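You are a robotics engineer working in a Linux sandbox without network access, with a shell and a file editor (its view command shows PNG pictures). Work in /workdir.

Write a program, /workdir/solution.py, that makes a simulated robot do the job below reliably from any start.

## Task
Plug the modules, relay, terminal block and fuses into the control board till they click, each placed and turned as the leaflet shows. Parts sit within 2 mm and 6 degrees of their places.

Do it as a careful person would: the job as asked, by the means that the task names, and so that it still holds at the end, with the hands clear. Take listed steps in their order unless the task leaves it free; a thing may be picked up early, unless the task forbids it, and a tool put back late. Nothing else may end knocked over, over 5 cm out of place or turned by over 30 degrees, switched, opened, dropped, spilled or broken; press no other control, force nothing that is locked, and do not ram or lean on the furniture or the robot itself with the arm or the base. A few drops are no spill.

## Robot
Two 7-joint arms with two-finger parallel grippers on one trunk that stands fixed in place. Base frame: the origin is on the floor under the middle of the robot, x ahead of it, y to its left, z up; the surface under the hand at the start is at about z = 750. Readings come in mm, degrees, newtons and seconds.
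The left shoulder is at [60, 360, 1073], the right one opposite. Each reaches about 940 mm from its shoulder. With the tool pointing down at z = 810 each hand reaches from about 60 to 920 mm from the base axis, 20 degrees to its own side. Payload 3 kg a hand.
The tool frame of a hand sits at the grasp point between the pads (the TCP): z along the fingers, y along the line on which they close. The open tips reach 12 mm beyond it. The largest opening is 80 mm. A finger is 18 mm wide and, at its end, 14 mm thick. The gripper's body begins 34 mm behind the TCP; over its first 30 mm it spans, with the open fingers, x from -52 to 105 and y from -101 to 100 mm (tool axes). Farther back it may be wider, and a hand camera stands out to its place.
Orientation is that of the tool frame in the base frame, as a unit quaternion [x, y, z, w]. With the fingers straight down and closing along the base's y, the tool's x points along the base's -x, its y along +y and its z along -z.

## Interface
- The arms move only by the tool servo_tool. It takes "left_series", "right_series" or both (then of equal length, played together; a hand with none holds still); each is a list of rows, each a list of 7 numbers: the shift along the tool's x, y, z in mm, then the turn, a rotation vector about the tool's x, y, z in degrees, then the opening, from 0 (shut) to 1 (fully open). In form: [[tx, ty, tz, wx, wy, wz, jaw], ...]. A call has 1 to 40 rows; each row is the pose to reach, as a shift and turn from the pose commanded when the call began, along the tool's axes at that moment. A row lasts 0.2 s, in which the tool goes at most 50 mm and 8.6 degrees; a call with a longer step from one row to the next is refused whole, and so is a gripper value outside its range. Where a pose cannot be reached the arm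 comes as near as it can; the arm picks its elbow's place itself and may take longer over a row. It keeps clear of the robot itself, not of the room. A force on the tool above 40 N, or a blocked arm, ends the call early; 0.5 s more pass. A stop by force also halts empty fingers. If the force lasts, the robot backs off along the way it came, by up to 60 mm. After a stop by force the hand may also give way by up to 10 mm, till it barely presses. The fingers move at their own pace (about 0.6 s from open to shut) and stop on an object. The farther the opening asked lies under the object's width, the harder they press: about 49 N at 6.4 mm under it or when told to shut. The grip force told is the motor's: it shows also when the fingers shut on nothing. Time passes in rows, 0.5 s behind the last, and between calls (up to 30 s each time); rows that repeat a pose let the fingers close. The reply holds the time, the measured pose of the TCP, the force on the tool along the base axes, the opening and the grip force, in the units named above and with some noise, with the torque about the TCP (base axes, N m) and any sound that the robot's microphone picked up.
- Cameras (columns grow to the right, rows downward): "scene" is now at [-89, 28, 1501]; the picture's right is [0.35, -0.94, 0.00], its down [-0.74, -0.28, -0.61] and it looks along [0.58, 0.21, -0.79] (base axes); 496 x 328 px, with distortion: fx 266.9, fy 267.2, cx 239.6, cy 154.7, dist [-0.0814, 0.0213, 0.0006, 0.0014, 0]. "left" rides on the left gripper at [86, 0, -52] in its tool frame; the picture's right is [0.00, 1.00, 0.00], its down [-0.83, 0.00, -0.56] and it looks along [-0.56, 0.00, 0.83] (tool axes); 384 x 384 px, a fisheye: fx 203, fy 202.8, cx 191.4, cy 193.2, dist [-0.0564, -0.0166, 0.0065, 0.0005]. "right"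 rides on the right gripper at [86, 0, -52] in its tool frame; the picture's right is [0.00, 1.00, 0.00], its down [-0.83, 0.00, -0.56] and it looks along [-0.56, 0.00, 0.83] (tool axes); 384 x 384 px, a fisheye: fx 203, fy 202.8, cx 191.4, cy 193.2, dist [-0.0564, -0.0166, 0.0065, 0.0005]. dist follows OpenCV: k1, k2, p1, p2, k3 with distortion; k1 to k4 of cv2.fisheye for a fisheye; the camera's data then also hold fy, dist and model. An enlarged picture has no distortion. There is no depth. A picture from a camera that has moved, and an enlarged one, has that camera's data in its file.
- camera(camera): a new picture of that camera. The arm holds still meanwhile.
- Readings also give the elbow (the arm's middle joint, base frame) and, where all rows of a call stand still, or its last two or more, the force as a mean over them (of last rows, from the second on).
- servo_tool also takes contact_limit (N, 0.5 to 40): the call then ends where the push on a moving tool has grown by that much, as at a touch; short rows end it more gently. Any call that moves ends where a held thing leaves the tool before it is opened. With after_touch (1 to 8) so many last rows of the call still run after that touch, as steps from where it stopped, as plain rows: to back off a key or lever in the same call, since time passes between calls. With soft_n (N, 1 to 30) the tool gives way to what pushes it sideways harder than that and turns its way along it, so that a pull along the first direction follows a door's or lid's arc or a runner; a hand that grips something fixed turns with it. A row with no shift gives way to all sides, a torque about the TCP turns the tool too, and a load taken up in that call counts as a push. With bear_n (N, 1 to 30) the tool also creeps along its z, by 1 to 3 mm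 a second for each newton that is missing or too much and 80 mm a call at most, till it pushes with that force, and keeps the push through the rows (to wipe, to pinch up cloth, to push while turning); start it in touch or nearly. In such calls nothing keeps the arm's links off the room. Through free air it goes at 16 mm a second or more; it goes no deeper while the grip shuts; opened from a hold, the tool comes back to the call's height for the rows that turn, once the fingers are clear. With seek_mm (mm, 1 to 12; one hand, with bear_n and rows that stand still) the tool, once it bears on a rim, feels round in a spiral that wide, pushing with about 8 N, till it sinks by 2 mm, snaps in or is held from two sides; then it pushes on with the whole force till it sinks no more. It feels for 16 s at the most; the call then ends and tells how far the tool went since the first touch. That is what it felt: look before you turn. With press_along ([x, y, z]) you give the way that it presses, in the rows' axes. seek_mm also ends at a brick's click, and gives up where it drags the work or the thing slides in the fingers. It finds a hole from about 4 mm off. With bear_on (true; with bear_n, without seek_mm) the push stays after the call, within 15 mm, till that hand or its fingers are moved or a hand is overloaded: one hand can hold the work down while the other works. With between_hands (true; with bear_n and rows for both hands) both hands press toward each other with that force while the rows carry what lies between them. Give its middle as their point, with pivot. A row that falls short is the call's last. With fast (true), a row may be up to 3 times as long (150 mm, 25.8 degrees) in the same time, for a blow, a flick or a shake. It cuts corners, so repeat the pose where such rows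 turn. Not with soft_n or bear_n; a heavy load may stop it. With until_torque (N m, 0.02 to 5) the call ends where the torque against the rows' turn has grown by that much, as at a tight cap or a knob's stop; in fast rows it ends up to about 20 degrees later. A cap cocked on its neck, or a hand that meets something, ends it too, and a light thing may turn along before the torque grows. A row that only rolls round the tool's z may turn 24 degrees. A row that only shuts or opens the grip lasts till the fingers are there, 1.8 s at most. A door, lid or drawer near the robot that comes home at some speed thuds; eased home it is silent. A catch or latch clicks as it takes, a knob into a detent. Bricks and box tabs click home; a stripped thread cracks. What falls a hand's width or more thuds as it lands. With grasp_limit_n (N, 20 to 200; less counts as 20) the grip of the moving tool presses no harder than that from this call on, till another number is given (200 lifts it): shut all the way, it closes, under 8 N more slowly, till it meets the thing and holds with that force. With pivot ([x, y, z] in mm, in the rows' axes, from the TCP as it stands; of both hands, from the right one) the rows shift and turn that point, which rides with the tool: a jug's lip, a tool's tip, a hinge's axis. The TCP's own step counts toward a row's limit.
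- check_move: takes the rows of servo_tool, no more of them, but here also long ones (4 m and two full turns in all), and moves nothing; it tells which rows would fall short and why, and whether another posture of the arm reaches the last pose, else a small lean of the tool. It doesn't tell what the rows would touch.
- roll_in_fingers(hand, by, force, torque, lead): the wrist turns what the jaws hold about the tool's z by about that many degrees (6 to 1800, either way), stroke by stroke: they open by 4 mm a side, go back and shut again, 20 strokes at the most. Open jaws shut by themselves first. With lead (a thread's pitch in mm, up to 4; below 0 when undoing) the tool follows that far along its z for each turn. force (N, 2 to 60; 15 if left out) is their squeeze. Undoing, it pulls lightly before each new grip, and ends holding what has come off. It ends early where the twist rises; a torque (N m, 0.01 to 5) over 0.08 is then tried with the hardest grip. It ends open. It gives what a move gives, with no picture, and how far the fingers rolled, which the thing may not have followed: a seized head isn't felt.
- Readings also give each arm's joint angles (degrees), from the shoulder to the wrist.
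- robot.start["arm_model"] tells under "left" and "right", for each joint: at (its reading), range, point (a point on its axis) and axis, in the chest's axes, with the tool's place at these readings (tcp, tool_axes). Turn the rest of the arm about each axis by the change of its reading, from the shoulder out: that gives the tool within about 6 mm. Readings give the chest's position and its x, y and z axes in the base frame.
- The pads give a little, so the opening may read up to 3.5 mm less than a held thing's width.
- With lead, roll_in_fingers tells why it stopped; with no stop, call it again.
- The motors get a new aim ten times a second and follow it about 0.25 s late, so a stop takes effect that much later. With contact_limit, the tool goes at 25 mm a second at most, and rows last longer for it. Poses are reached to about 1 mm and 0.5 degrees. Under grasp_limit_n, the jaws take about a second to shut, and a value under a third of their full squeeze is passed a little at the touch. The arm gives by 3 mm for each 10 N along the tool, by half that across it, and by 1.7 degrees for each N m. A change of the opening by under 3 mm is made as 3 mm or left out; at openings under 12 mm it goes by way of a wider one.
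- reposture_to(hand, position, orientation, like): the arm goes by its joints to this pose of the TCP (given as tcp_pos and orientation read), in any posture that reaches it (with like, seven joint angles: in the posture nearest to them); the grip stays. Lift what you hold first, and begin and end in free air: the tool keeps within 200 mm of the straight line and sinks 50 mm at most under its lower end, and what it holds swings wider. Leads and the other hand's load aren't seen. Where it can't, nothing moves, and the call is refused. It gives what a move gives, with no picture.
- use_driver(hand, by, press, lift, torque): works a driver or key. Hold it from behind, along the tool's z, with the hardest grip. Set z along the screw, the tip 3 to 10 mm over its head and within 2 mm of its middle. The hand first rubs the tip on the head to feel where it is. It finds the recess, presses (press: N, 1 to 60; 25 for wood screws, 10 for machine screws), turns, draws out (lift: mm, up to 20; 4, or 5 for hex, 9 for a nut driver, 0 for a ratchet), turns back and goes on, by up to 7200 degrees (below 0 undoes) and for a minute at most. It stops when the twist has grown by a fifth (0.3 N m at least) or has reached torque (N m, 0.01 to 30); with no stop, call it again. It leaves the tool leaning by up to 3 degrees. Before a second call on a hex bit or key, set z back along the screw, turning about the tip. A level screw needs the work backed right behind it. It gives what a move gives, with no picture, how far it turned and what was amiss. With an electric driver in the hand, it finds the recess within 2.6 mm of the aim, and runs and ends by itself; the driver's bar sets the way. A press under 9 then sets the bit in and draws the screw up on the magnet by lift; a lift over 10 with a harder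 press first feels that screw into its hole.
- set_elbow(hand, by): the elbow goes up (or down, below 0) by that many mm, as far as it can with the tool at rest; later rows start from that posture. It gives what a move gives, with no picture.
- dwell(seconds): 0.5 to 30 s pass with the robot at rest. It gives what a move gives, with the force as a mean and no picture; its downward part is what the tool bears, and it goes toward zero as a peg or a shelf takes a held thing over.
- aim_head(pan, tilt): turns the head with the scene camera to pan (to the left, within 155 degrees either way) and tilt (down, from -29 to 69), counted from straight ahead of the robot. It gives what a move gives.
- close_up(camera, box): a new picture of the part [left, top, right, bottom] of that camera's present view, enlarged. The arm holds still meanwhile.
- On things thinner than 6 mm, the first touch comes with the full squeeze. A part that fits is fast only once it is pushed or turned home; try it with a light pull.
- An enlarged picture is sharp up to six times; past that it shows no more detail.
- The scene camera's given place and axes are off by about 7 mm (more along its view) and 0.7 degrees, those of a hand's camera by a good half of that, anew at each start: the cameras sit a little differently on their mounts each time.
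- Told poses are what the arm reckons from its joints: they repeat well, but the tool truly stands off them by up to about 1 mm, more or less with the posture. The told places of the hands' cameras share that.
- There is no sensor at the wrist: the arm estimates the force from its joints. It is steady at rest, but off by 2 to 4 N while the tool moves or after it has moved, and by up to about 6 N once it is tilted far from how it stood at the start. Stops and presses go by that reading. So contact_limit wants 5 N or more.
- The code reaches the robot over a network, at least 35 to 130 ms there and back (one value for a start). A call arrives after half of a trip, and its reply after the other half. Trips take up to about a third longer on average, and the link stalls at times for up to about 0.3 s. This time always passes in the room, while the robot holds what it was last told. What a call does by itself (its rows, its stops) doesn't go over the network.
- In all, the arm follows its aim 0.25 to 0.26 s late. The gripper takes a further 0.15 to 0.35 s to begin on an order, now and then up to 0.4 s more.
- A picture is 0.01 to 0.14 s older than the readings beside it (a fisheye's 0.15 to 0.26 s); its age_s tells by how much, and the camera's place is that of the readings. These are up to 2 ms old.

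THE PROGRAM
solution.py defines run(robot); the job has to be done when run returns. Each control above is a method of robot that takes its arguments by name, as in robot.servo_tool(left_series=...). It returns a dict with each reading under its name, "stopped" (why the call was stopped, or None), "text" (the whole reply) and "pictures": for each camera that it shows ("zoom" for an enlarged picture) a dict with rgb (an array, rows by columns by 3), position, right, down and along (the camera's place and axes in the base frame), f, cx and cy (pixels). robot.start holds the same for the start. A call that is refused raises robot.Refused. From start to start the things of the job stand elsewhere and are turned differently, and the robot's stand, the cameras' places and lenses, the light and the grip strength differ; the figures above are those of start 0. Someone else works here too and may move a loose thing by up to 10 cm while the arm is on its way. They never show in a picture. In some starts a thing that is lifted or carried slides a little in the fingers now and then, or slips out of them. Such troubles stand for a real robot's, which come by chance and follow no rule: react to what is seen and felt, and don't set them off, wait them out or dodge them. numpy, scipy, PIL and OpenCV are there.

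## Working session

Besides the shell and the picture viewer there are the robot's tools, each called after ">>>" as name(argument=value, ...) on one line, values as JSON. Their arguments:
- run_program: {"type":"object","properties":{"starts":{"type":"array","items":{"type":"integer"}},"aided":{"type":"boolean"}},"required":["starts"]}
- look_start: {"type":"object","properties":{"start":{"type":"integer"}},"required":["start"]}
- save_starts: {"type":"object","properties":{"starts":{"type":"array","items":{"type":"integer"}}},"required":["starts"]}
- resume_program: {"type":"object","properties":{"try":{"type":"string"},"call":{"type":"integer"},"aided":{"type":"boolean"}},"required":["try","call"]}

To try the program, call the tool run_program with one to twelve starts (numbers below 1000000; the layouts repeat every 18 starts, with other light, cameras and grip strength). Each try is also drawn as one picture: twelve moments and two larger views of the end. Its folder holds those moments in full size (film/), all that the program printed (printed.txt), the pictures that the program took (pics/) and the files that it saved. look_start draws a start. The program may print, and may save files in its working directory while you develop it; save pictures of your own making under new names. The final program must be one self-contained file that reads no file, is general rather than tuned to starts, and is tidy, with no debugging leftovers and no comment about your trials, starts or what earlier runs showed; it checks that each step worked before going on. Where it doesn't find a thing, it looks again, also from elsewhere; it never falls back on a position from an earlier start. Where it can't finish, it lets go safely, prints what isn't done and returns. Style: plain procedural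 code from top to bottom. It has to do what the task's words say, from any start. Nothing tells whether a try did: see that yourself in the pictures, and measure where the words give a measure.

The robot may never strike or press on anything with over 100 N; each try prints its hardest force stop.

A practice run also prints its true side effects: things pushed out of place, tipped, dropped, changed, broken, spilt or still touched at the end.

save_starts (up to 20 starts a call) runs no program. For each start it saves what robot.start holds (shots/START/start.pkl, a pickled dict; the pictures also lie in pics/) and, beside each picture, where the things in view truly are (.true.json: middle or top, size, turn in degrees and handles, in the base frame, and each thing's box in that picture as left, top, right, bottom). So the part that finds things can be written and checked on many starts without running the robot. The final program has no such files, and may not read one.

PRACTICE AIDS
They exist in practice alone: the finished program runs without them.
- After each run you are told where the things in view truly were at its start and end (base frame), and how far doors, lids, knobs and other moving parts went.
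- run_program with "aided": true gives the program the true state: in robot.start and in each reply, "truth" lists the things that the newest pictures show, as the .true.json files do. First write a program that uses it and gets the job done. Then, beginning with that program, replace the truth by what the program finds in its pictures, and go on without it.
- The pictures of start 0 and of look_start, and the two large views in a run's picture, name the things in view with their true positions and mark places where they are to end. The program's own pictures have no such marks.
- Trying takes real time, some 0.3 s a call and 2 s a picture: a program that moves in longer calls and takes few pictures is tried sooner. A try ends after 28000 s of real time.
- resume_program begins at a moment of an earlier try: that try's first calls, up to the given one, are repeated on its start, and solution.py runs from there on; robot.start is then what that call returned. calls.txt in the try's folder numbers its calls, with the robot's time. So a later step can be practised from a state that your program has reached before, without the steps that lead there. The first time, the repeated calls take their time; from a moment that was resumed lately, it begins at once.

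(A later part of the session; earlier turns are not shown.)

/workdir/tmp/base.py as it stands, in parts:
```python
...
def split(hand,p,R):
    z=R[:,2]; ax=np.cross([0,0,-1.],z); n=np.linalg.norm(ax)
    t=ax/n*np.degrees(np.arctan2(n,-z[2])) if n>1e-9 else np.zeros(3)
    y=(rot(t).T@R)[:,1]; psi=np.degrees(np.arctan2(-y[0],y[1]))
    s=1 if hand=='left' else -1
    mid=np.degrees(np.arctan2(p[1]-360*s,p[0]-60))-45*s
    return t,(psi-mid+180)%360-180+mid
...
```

>>> run_program(starts=[123,124,125,126,127,128,129,130,131,132,133,134])

```text
start 123: the program ran to its end; ended at 1032 s after 653 calls; force stops 3, the hardest at 43 N; side effects: none; picture: runs/062_start123/film.png
truly, at the start (base frame, mm): purple driver module middle [372.0, 372.0, 759.0], turned -7.0 degrees; purple driver module middle [332.0, 275.0, 759.0], turned 137.0 degrees; purple driver module middle [447.0, 548.0, 759.0], turned -108.0 degrees; green driver module middle [364.0, 466.0, 759.0], turned -51.0 degrees; processor module middle [321.0, 204.0, 760.0], turned 78.0 degrees; red blade fuse middle [494.0, 159.0, 753.0], turned 88.0 degrees; blue blade fuse middle [463.0, 157.0, 753.0], turned -151.0 degrees; orange relay middle [286.0, 323.0, 760.0], turned -101.0 degrees; terminal block middle [309.0, 372.0, 758.0], turned 0.0 degrees; glue bottle cap middle [420.0, -20.0, 901.0], turned -90.0 degrees; glue bottle middle [420.0, -20.0, 821.0], turned -90.0 degrees; control board leaflet middle [656.0, 424.0, 885.0], turned -99.0 degrees; parts holder middle [437.0, 240.0, 759.0], turned -90.0 degrees; desk lamp middle [801.0, -50.0, 978.0], turned -60.0 degrees
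truly, at the end (base frame, mm): purple driver module middle [477.0, 449.0, 783.0], turned -90.0 degrees; purple driver module middle [477.0, 487.0, 783.0], turned -90.0 degrees; purple driver module middle [477.0, 411.0, 783.0], turned -90.0 degrees; green driver module middle [477.0, 373.0, 783.0], turned -90.0 degrees; processor module middle [425.0, 477.0, 780.0], turned -90.0 degrees; red blade fuse middle [441.0, 411.0, 781.0], turned -90.0 degrees; blue blade fuse middle [411.0, 411.0, 781.0], turned -90.0 degrees; orange relay middle [441.0, 372.0, 783.0], turned -89.0 degrees; terminal block middle [409.0, 372.0, 781.0], turned -90.0 degrees; glue bottle cap middle [420.0, -20.0, 901.0], turned -90.0 degrees; glue bottle middle [420.0, -20.0, 821.0], turned -90.0 degrees
All parts are plugged in.

start 124: the program ran to its end; ended at 876 s after 570 calls; force stops 1, the hardest at 40 N; side effects: none; picture: runs/062_start124/film.png
truly, at the start (base frame, mm): purple driver module middle [439.0, 216.0, 759.0], turned 48.0 degrees; purple driver module middle [344.0, 297.0, 759.0], turned -29.0 degrees; purple driver module middle [580.0, 170.0, 759.0], turned 71.0 degrees; green driver module middle [354.0, 161.0, 759.0], turned -171.0 degrees; processor module middle [402.0, 327.0, 760.0], turned -53.0 degrees; red blade fuse middle [407.0, 390.0, 754.0], turned -70.0 degrees; blue blade fuse middle [342.0, 86.0, 754.0], turned 73.0 degrees; orange relay middle [364.0, 255.0, 760.0], turned 123.0 degrees; terminal block middle [596.0, 303.0, 758.0], turned 15.0 degrees; glue bottle cap middle [470.0, -120.0, 901.0], turned -90.0 degrees; glue bottle middle [470.0, -120.0, 821.0], turned -90.0 degrees; parts holder middle [487.0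, 140.0, 759.0], turned -90.0 degrees
truly, at the end (base frame, mm): purple driver module middle [527.0, 387.0, 783.0], turned -90.0 degrees; purple driver module middle [527.0, 349.0, 783.0], turned -90.0 degrees; purple driver module middle [527.0, 311.0, 783.0], turned -90.0 degrees; green driver module middle [527.0, 273.0, 783.0], turned -90.0 degrees; processor module middle [475.0, 377.0, 780.0], turned -90.0 degrees; red blade fuse middle [491.0, 311.0, 781.0], turned -90.0 degrees; blue blade fuse middle [461.0, 311.0, 781.0], turned -90.0 degrees; orange relay middle [491.0, 272.0, 783.0], turned -90.0 degrees; terminal block middle [459.0, 272.0, 781.0], turned -91.0 degrees; glue bottle cap middle [470.0, -120.0, 901.0], turned -90.0 degrees; glue bottle middle [470.0, -120.0, 821.0], turned -90.0 degrees
All parts are plugged in.

start 125: the program ran to its end; ended at 1006 s after 629 calls; force stops 0; side effects: none; picture: runs/062_start125/film.png
truly, at the start (base frame, mm): purple driver module middle [471.0, 551.0, 759.0], turned -9.0 degrees; purple driver module middle [427.0, 571.0, 759.0], turned -30.0 degrees; purple driver module middle [433.0, 264.0, 759.0], turned -128.0 degrees; green driver module middle [471.0, 430.0, 759.0], turned -28.0 degrees; processor module middle [375.0, 279.0, 760.0], turned 100.0 degrees; red blade fuse middle [410.0, 200.0, 754.0], turned -3.0 degrees; blue blade fuse middle [628.0, 249.0, 754.0], turned 120.0 degrees; orange relay middle [417.0, 330.0, 760.0], turned -57.0 degrees; terminal block middle [426.0, 483.0, 758.0], turned -82.0 degrees; glue bottle cap middle [520.0, -70.0, 901.0], turned -90.0 degrees; glue bottle middle [520.0, -70.0, 821.0], turned -90.0 degrees; parts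 holder middle [537.0, 190.0, 759.0], turned -90.0 degrees; control board leaflet middle [788.0, 351.0, 885.0], turned -86.0 degrees; desk lamp middle [901.0, -100.0, 978.0], turned -60.0 degrees
truly, at the end (base frame, mm): purple driver module middle [577.0, 399.0, 783.0], turned -89.0 degrees; purple driver module middle [577.0, 361.0, 783.0], turned -90.0 degrees; purple driver module middle [577.0, 437.0, 783.0], turned -90.0 degrees; green driver module middle [577.0, 323.0, 783.0], turned -90.0 degrees; processor module middle [525.0, 427.0, 780.0], turned -90.0 degrees; red blade fuse middle [541.0, 361.0, 781.0], turned -91.0 degrees; blue blade fuse middle [511.0, 361.0, 781.0], turned -89.0 degrees; orange relay middle [541.0, 321.0, 783.0], turned -90.0 degrees; terminal block middle [509.0, 322.0, 781.0], turned -90.0 degrees; glue bottle cap middle [520.0, -70.0, 901.0], turned -90.0 degrees; glue bottle middle [520.0, -70.0, 821.0], turned -90.0 degrees
All parts are plugged in.

start 126: the program ran to its end; ended at 971 s after 633 calls; force stops 1, the hardest at 40 N; side effects: none; picture: runs/062_start126/film.png
truly, at the start (base frame, mm): purple driver module middle [532.0, 489.0, 759.0], turned 51.0 degrees; purple driver module middle [444.0, 463.0, 759.0], turned -137.0 degrees; purple driver module middle [339.0, 137.0, 759.0], turned 132.0 degrees; green driver module middle [384.0, 377.0, 759.0], turned 56.0 degrees; processor module middle [348.0, 195.0, 760.0], turned 10.0 degrees; red blade fuse middle [401.0, 147.0, 754.0], turned 13.0 degrees; blue blade fuse middle [542.0, 162.0, 759.0], turned -171.0 degrees; orange relay middle [334.0, 270.0, 760.0], turned 79.0 degrees; terminal block middle [556.0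, 218.0, 762.0], turned -66.0 degrees; glue bottle cap middle [470.0, -120.0, 901.0], turned -90.0 degrees; parts holder middle [496.0, 133.0, 759.0], turned -96.0 degrees; glue bottle middle [470.0, -120.0, 821.0], turned -90.0 degrees; control board leaflet middle [746.0, 335.0, 885.0], turned -107.0 degrees
truly, at the end (base frame, mm): purple driver module middle [527.0, 311.0, 783.0], turned -90.0 degrees; purple driver module middle [527.0, 349.0, 783.0], turned -90.0 degrees; purple driver module middle [527.0, 387.0, 783.0], turned -90.0 degrees; green driver module middle [527.0, 273.0, 783.0], turned -90.0 degrees; processor module middle [475.0, 377.0, 780.0], turned -90.0 degrees; red blade fuse middle [491.0, 311.0, 781.0], turned -90.0 degrees; blue blade fuse middle [461.0, 311.0, 781.0], turned -90.0 degrees; orange relay middle [491.0, 272.0, 783.0], turned -89.0 degrees; terminal block middle [459.0, 272.0, 781.0], turned -90.0 degrees; glue bottle cap middle [470.0, -120.0, 901.0], turned -90.0 degrees; glue bottle middle [470.0, -120.0, 821.0], turned -90.0 degrees
All parts are plugged in.

start 127: the program ran to its end; ended at 1066 s after 672 calls; force stops 1, the hardest at 47 N; side effects: none; picture: runs/062_start127/film.png
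truly, at the start (base frame, mm): purple driver module middle [601.0, 395.0, 759.0], turned -22.0 degrees; purple driver module middle [519.0, 494.0, 759.0], turned 93.0 degrees; purple driver module middle [527.0, 37.0, 759.0], turned -86.0 degrees; green driver module middle [776.0, 72.0, 759.0], turned -172.0 degrees; processor module middle [535.0, 160.0, 760.0], turned 92.0 degrees; red blade fuse middle [547.0, 395.0, 754.0], turned 175.0 degrees; blue blade fuse middle [711.0, 176.0, 760.0], turned -154.0 degrees; orange relay middle [578.0, 79.0, 760.0], turned 167.0 degrees; terminal block middle [588.0, 271.0, 758.0], turned -119.0 degrees; glue bottle cap middle [670.0, -170.0, 901.0], turned -90.0 degrees; glue bottle middle [670.0, -170.0, 821.0], turned -90.0 degrees; parts holder middle [687.0, 90.0, 759.0], turned -90.0 degrees
truly, at the end (base frame, mm): purple driver module middle [727.0, 299.0, 783.0], turned -90.0 degrees; purple driver module middle [727.0, 261.0, 783.0], turned -90.0 degrees; purple driver module middle [727.0, 337.0, 783.0], turned -90.0 degrees; green driver module middle [727.0, 223.0, 783.0], turned -90.0 degrees; processor module middle [675.0, 327.0, 780.0], turned -90.0 degrees; red blade fuse middle [691.0, 261.0, 781.0], turned -90.0 degrees; blue blade fuse middle [661.0, 261.0, 781.0], turned -90.0 degrees; orange relay middle [691.0, 222.0, 783.0], turned -90.0 degrees; terminal block middle [659.0, 222.0, 781.0], turned -90.0 degrees; glue bottle cap middle [670.0, -170.0, 901.0], turned -90.0 degrees; glue bottle middle [670.0, -170.0, 821.0], turned -90.0 degrees
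All parts are plugged in.

start 128: the program ran to its end; ended at 1137 s after 699 calls; force stops 2, the hardest at 47 N; side effects: none; picture: runs/062_start128/film.png
truly, at the start (base frame, mm): purple driver module middle [572.0, 405.0, 759.0], turned 178.0 degrees; purple driver module middle [603.0, 249.0, 759.0], turned -54.0 degrees; purple driver module middle [619.0, 353.0, 759.0], turned -163.0 degrees; green driver module middle [587.0, 175.0, 759.0], turned -42.0 degrees; processor module middle [610.0, 101.0, 760.0], turned -118.0 degrees; red blade fuse middle [566.0, 337.0, 754.0], turned 7.0 degrees; blue blade fuse middle [632.0, 197.0, 762.0], turned -60.0 degrees; orange relay middle [543.0, 258.0, 760.0], turned 27.0 degrees; terminal block middle [733.0, 51.0, 763.0], turned -150.0 degrees; glue bottle cap middle [670.0, -170.0, 901.0], turned -90.0 degrees; glue bottle middle [670.0, -170.0, 821.0], turned -90.0 degrees; parts holder middle [750.0, 86.0, 759.0], turned -109.0 degrees
truly, at the end (base frame, mm): purple driver module middle [727.0, 261.0, 783.0], turned -90.0 degrees; purple driver module middle [727.0, 337.0, 783.0], turned -90.0 degrees; purple driver module middle [727.0, 299.0, 783.0], turned -89.0 degrees; green driver module middle [727.0, 223.0, 783.0], turned -89.0 degrees; processor module middle [675.0, 326.0, 781.0], turned -90.0 degrees; red blade fuse middle [691.0, 261.0, 781.0], turned -89.0 degrees; blue blade fuse middle [661.0, 261.0, 781.0], turned -90.0 degrees; orange relay middle [691.0, 222.0, 783.0], turned -91.0 degrees; terminal block middle [659.0, 222.0, 781.0], turned -90.0 degrees; glue bottle cap middle [670.0, -170.0, 901.0], turned -90.0 degrees; glue bottle middle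 [670.0, -170.0, 821.0], turned -90.0 degrees
All parts are plugged in.

start 129: the program ran to its end; ended at 1104 s after 721 calls; force stops 1, the hardest at 40 N; side effects: none; picture: runs/062_start129/film.png
truly, at the start (base frame, mm): purple driver module middle [429.0, 479.0, 759.0], turned -101.0 degrees; purple driver module middle [424.0, 308.0, 759.0], turned 2.0 degrees; purple driver module middle [675.0, 403.0, 759.0], turned -100.0 degrees; green driver module middle [672.0, 320.0, 759.0], turned 19.0 degrees; processor module middle [447.0, 212.0, 760.0], turned -2.0 degrees; red blade fuse middle [481.0, 260.0, 754.0], turned -58.0 degrees; blue blade fuse middle [684.0, 249.0, 754.0], turned 14.0 degrees; orange relay middle [517.0, 234.0, 760.0], turned 170.0 degrees; terminal block middle [468.0, 385.0, 758.0], turned -43.0 degrees; glue bottle cap middle [570.0, -20.0, 901.0], turned -90.0 degrees; glue bottle middle [570.0, -20.0, 821.0], turned -90.0 degrees; parts holder middle [587.0, 240.0, 759.0], turned -90.0 degrees; control board leaflet middle [854.0, 444.0, 885.0], turned -95.0 degrees
truly, at the end (base frame, mm): purple driver module middle [627.0, 449.0, 783.0], turned -90.0 degrees; purple driver module middle [627.0, 487.0, 783.0], turned -90.0 degrees; purple driver module middle [627.0, 411.0, 783.0], turned -91.0 degrees; green driver module middle [627.0, 373.0, 783.0], turned -91.0 degrees; processor module middle [575.0, 476.0, 780.0], turned -90.0 degrees; red blade fuse middle [591.0, 411.0, 781.0], turned -89.0 degrees; blue blade fuse middle [561.0, 411.0, 781.0], turned -91.0 degrees; orange relay middle [591.0, 372.0, 783.0], turned -90.0 degrees; terminal block middle [559.0, 372.0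, 781.0], turned -89.0 degrees; glue bottle cap middle [570.0, -20.0, 901.0], turned -90.0 degrees; glue bottle middle [570.0, -20.0, 821.0], turned -90.0 degrees
All parts are plugged in.

start 130: the program ran to its end; ended at 981 s after 696 calls; force stops 1, the hardest at 40 N; side effects: none; picture: runs/062_start130/film.png
truly, at the start (base frame, mm): purple driver module middle [407.0, 190.0, 759.0], turned 77.0 degrees; purple driver module middle [589.0, 450.0, 759.0], turned -172.0 degrees; purple driver module middle [385.0, 91.0, 759.0], turned -105.0 degrees; green driver module middle [445.0, 97.0, 759.0], turned -104.0 degrees; processor module middle [457.0, 380.0, 760.0], turned 47.0 degrees; red blade fuse middle [386.0, 249.0, 754.0], turned 48.0 degrees; blue blade fuse middle [403.0, 306.0, 754.0], turned -74.0 degrees; orange relay middle [448.0, 147.0, 760.0], turned -88.0 degrees; terminal block middle [624.0, 142.0, 758.0], turned 30.0 degrees; glue bottle cap middle [520.0, -120.0, 901.0], turned -90.0 degrees; glue bottle middle [520.0, -120.0, 821.0], turned -90.0 degrees; parts holder middle [537.0, 140.0, 759.0], turned -90.0 degrees; control board leaflet middle [789.0, 320.0, 885.0], turned -90.0 degrees
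truly, at the end (base frame, mm): purple driver module middle [577.0, 349.0, 783.0], turned -89.0 degrees; purple driver module middle [577.0, 311.0, 783.0], turned -89.0 degrees; purple driver module middle [577.0, 387.0, 783.0], turned -90.0 degrees; green driver module middle [577.0, 273.0, 783.0], turned -90.0 degrees; processor module middle [525.0, 377.0, 780.0], turned -90.0 degrees; red blade fuse middle [541.0, 311.0, 782.0], turned -91.0 degrees; blue blade fuse middle [511.0, 311.0, 781.0], turned -89.0 degrees; orange relay middle [541.0, 272.0, 783.0], turned -90.0 degrees; terminal block middle [509.0, 272.0, 781.0], turned -90.0 degrees; glue bottle cap middle [520.0, -120.0, 901.0], turned -90.0 degrees; glue bottle middle [520.0, -120.0, 821.0], turned -90.0 degrees
All parts are plugged in.

start 131: the program ran to its end; ended at 944 s after 579 calls; force stops 0; side effects: none; picture: runs/062_start131/film.png
truly, at the start (base frame, mm): purple driver module middle [654.0, 403.0, 759.0], turned 106.0 degrees; purple driver module middle [533.0, 135.0, 759.0], turned -86.0 degrees; purple driver module middle [509.0, 259.0, 759.0], turned 73.0 degrees; green driver module middle [564.0, 438.0, 759.0], turned 54.0 degrees; processor module middle [534.0, 75.0, 760.0], turned 67.0 degrees; red blade fuse middle [555.0, 387.0, 754.0], turned -63.0 degrees; blue blade fuse middle [644.0, 176.0, 759.0], turned 1.0 degrees; orange relay middle [743.0, 66.0, 760.0], turned 90.0 degrees; terminal block middle [717.0, 118.0, 758.0], turned 59.0 degrees; glue bottle cap middle [620.0, -170.0, 901.0], turned -90.0 degrees; parts holder middle [637.0, 90.0, 759.0], turned -90.0 degrees; glue bottle middle [620.0, -170.0, 821.0], turned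 -90.0 degrees; control board leaflet middle [871.0, 297.0, 885.0], turned -91.0 degrees
truly, at the end (base frame, mm): purple driver module middle [677.0, 261.0, 784.0], turned -90.0 degrees; purple driver module middle [677.0, 337.0, 783.0], turned -90.0 degrees; purple driver module middle [677.0, 299.0, 783.0], turned -90.0 degrees; green driver module middle [677.0, 223.0, 783.0], turned -90.0 degrees; processor module middle [625.0, 327.0, 781.0], turned -90.0 degrees; red blade fuse middle [641.0, 261.0, 781.0], turned -91.0 degrees; blue blade fuse middle [611.0, 261.0, 781.0], turned -89.0 degrees; orange relay middle [641.0, 222.0, 783.0], turned -90.0 degrees; terminal block middle [609.0, 222.0, 781.0], turned -90.0 degrees; glue bottle cap middle [620.0, -170.0, 901.0], turned -90.0 degrees; glue bottle middle [620.0, -170.0, 821.0], turned -90.0 degrees
All parts are plugged in.

start 132: the program ran to its end; ended at 974 s after 599 calls; force stops 2, the hardest at 40 N; side effects: none; picture: runs/062_start132/film.png
truly, at the start (base frame, mm): purple driver module middle [549.0, 501.0, 759.0], turned -104.0 degrees; purple driver module middle [402.0, 142.0, 759.0], turned -32.0 degrees; purple driver module middle [470.0, 350.0, 759.0], turned 70.0 degrees; green driver module middle [399.0, 67.0, 759.0], turned 1.0 degrees; processor module middle [446.0, 228.0, 760.0], turned 69.0 degrees; red blade fuse middle [584.0, 158.0, 759.0], turned 120.0 degrees; blue blade fuse middle [457.0, 500.0, 754.0], turned 25.0 degrees; orange relay middle [596.0, 218.0, 760.0], turned -77.0 degrees; terminal block middle [390.0, 318.0, 758.0], turned 89.0 degrees; glue bottle cap middle [520.0, -120.0, 901.0], turned -90.0 degrees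; glue bottle middle [520.0, -120.0, 821.0], turned -90.0 degrees; parts holder middle [540.0, 130.0, 759.0], turned -90.0 degrees; control board leaflet middle [782.0, 290.0, 885.0], turned -84.0 degrees; desk lamp middle [901.0, -150.0, 978.0], turned -60.0 degrees
truly, at the end (base frame, mm): purple driver module middle [577.0, 311.0, 783.0], turned -90.0 degrees; purple driver module middle [577.0, 387.0, 783.0], turned -90.0 degrees; purple driver module middle [577.0, 349.0, 783.0], turned -91.0 degrees; green driver module middle [577.0, 273.0, 783.0], turned -90.0 degrees; processor module middle [525.0, 377.0, 781.0], turned -90.0 degrees; red blade fuse middle [541.0, 311.0, 781.0], turned -90.0 degrees; blue blade fuse middle [511.0, 311.0, 781.0], turned -90.0 degrees; orange relay middle [541.0, 272.0, 783.0], turned -89.0 degrees; terminal block middle [509.0, 272.0, 781.0], turned -90.0 degrees; glue bottle cap middle [520.0, -120.0, 901.0], turned -90.0 degrees; glue bottle middle [520.0, -120.0, 821.0], turned -90.0 degrees
All parts are plugged in.

start 133: the program ran to its end; ended at 1039 s after 624 calls; force stops 0; side effects: none; picture: runs/062_start133/film.png
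truly, at the start (base frame, mm): purple driver module middle [461.0, 420.0, 759.0], turned 6.0 degrees; purple driver module middle [657.0, 451.0, 759.0], turned -85.0 degrees; purple driver module middle [620.0, 395.0, 759.0], turned 92.0 degrees; green driver module middle [495.0, 173.0, 759.0], turned -111.0 degrees; processor module middle [505.0, 237.0, 760.0], turned -106.0 degrees; red blade fuse middle [688.0, 229.0, 754.0], turned -65.0 degrees; blue blade fuse middle [515.0, 111.0, 754.0], turned -77.0 degrees; orange relay middle [420.0, 308.0, 760.0], turned -161.0 degrees; terminal block middle [682.0, 77.0, 758.0], turned -42.0 degrees; glue bottle cap middle [570.0, -170.0, 901.0], turned -90.0 degrees; glue bottle middle [570.0, -170.0, 821.0], turned -90.0 degrees; parts holder middle [587.0, 90.0, 759.0], turned -90.0 degrees; control board leaflet middle [815.0, 308.0, 885.0], turned -91.0 degrees
truly, at the end (base frame, mm): purple driver module middle [627.0, 337.0, 783.0], turned -89.0 degrees; purple driver module middle [627.0, 261.0, 783.0], turned -90.0 degrees; purple driver module middle [627.0, 299.0, 783.0], turned -90.0 degrees; green driver module middle [627.0, 223.0, 783.0], turned -90.0 degrees; processor module middle [575.0, 327.0, 781.0], turned -89.0 degrees; red blade fuse middle [591.0, 261.0, 781.0], turned -89.0 degrees; blue blade fuse middle [561.0, 261.0, 781.0], turned -90.0 degrees; orange relay middle [591.0, 222.0, 783.0], turned -90.0 degrees; terminal block middle [559.0, 222.0, 781.0], turned -90.0 degrees; glue bottle cap middle [570.0, -170.0, 901.0], turned -90.0 degrees; glue bottle middle [570.0, -170.0, 821.0], turned -90.0 degrees
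All parts are plugged in.

start 134: the program ran to its end; ended at 1067 s after 666 calls; force stops 3, the hardest at 46 N; side effects: none; picture: runs/062_start134/film.png
truly, at the start (base frame, mm): purple driver module middle [415.0, 300.0, 759.0], turned -116.0 degrees; purple driver module middle [337.0, 272.0, 759.0], turned -76.0 degrees; purple driver module middle [451.0, 462.0, 759.0], turned -59.0 degrees; green driver module middle [351.0, 196.0, 759.0], turned -43.0 degrees; processor module middle [346.0, 104.0, 760.0], turned 151.0 degrees; red blade fuse middle [397.0, 82.0, 754.0], turned 119.0 degrees; blue blade fuse middle [454.0, 210.0, 754.0], turned 97.0 degrees; orange relay middle [392.0, 360.0, 760.0], turned -81.0 degrees; terminal block middle [482.0, 149.0, 763.0], turned -46.0 degrees; glue bottle cap middle [470.0, -120.0, 901.0], turned -90.0 degrees; glue bottle middle [470.0, -120.0, 821.0], turned -90.0 degrees; parts holder middle [492.0, 135.0, 759.0], turned -95.0 degrees; control board leaflet middle [701.0, 288.0, 885.0], turned -90.0 degrees
truly, at the end (base frame, mm): purple driver module middle [527.0, 349.0, 783.0], turned -90.0 degrees; purple driver module middle [527.0, 387.0, 783.0], turned -89.0 degrees; purple driver module middle [527.0, 311.0, 783.0], turned -90.0 degrees; green driver module middle [527.0, 273.0, 783.0], turned -90.0 degrees; processor module middle [475.0, 377.0, 780.0], turned -90.0 degrees; red blade fuse middle [491.0, 311.0, 781.0], turned -90.0 degrees; blue blade fuse middle [461.0, 311.0, 781.0], turned -91.0 degrees; orange relay middle [491.0, 272.0, 783.0], turned -90.0 degrees; terminal block middle [459.0, 272.0, 781.0], turned -90.0 degrees; glue bottle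 cap middle [470.0, -120.0, 901.0], turned -90.0 degrees; glue bottle middle [470.0, -120.0, 821.0], turned -90.0 degrees
All parts are plugged in.
```

View /workdir/runs/062_start134/film.png

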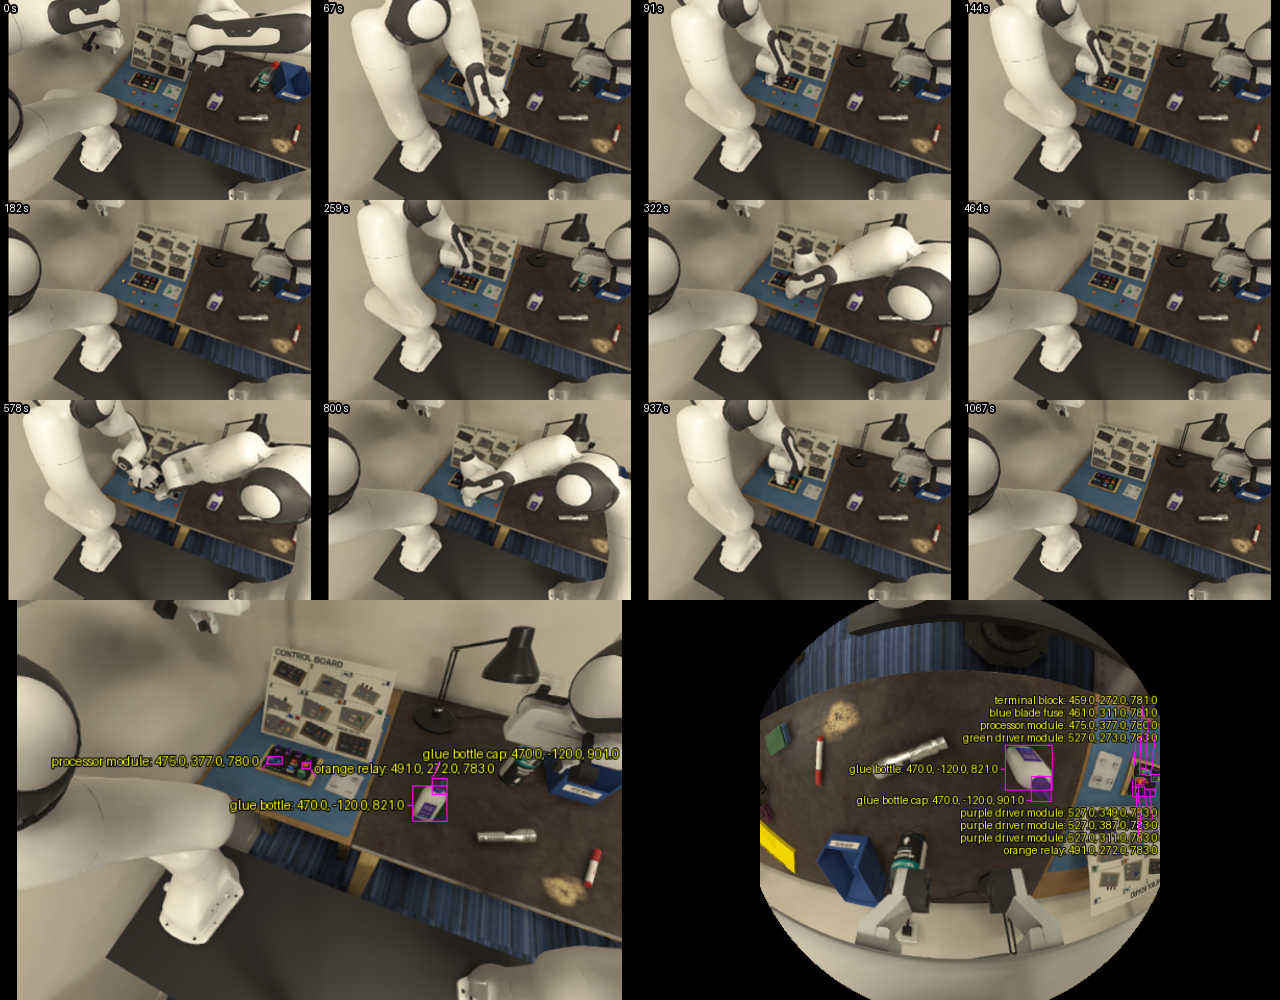

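```bash
cd /workdir; cmp solution.py runs/062_start134/solution.py && echo "same as tested"; grep -n "open(\|pickle\|say(\|truth\|import " solution.py; grep -n "#" solution.py | cut -c1-130; grep -n -i "trial\|start [0-9]\|earlier\|debug" solution.py; grep -n "print(" solution.py; head -14 solution.py; ls runs/062_start134/film | tail -4
```

```text
same as tested
1:import itertools
3:import cv2
4:import numpy as np
5:from scipy.spatial.transform import Rotation
64:# Each stuff's red, green and blue when the mat is in balance, and how far its hue, saturation and log brightness stray.
159:# A part's frame has the board's axes when it is plugged in, and its origin where it then meets its socket.
202:# The leaflet's steps: each part with its socket on the board.
1206:# For each kind of part: how far up it the giving pads reach, how far down it the taking tips reach, and the headings
1207:# at which those may take it.
1657:        # The two arms' reckonings differ a little, so the giver is taken to stand where the part is seen.
1942:        print('The board was not found, or the cameras could not be checked.')
1943:    print('Not plugged in: ' + ', '.join(wanted()) if wanted() else 'All parts are plugged in.')
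import itertools

import cv2
import numpy as np
from scipy.spatial.transform import Rotation

EX, EY, EZ = np.eye(3)


def unit(v):
    return v / np.linalg.norm(v, axis=-1, keepdims=True)


def frame(turn=(0, 0, 0), shift=(0, 0, 0)):
08_578s.png
09_800s.png
10_937s.png
11_1067s.png
```

```bash
cd /workdir && python3 - <<'P'
for s in range(123,135):
    C=[l.split() for l in open(f'runs/062_start{s}/calls.txt') if l[0].isdigit()]
    K=''.join({'servo_tool':'s','reposture_to':'r','close_up':'z','camera':'C'}.get(c[3],'?') for c in C)
    out=[]; last=0
    for i,k in enumerate(K):
        if k=='C':
            if i>60 and 's' in K[last:i] and 'ss' in K[last:i]: out.append((C[i][0],K[max(last,i-26):i]))
            last=i
    print(s,out)
P
```

```text
123 [('571', 'ssssssssszsrrrszszsssssrrr')]
124 [('353', 'sssssssssssszsrszszssssssr')]
125 []
126 [('475', 'rsszzsssssssssszsrrszszsrr'), ('553', 'ssssssssssssszsrszszsssssr')]
127 [('316', 'sssssszsrszszssssssrrrsssr')]
128 [('260', 'zzssssssssssssssszsrszszsr')]
129 [('383', 'rrszszsssssrrrrrrrrrrrsssr'), ('481', 'sssssssssssszsrszszssssssr')]
130 [('103', 'ssssssssssssszsrrrszszsrrr')]
131 []
132 []
133 []
134 []
```

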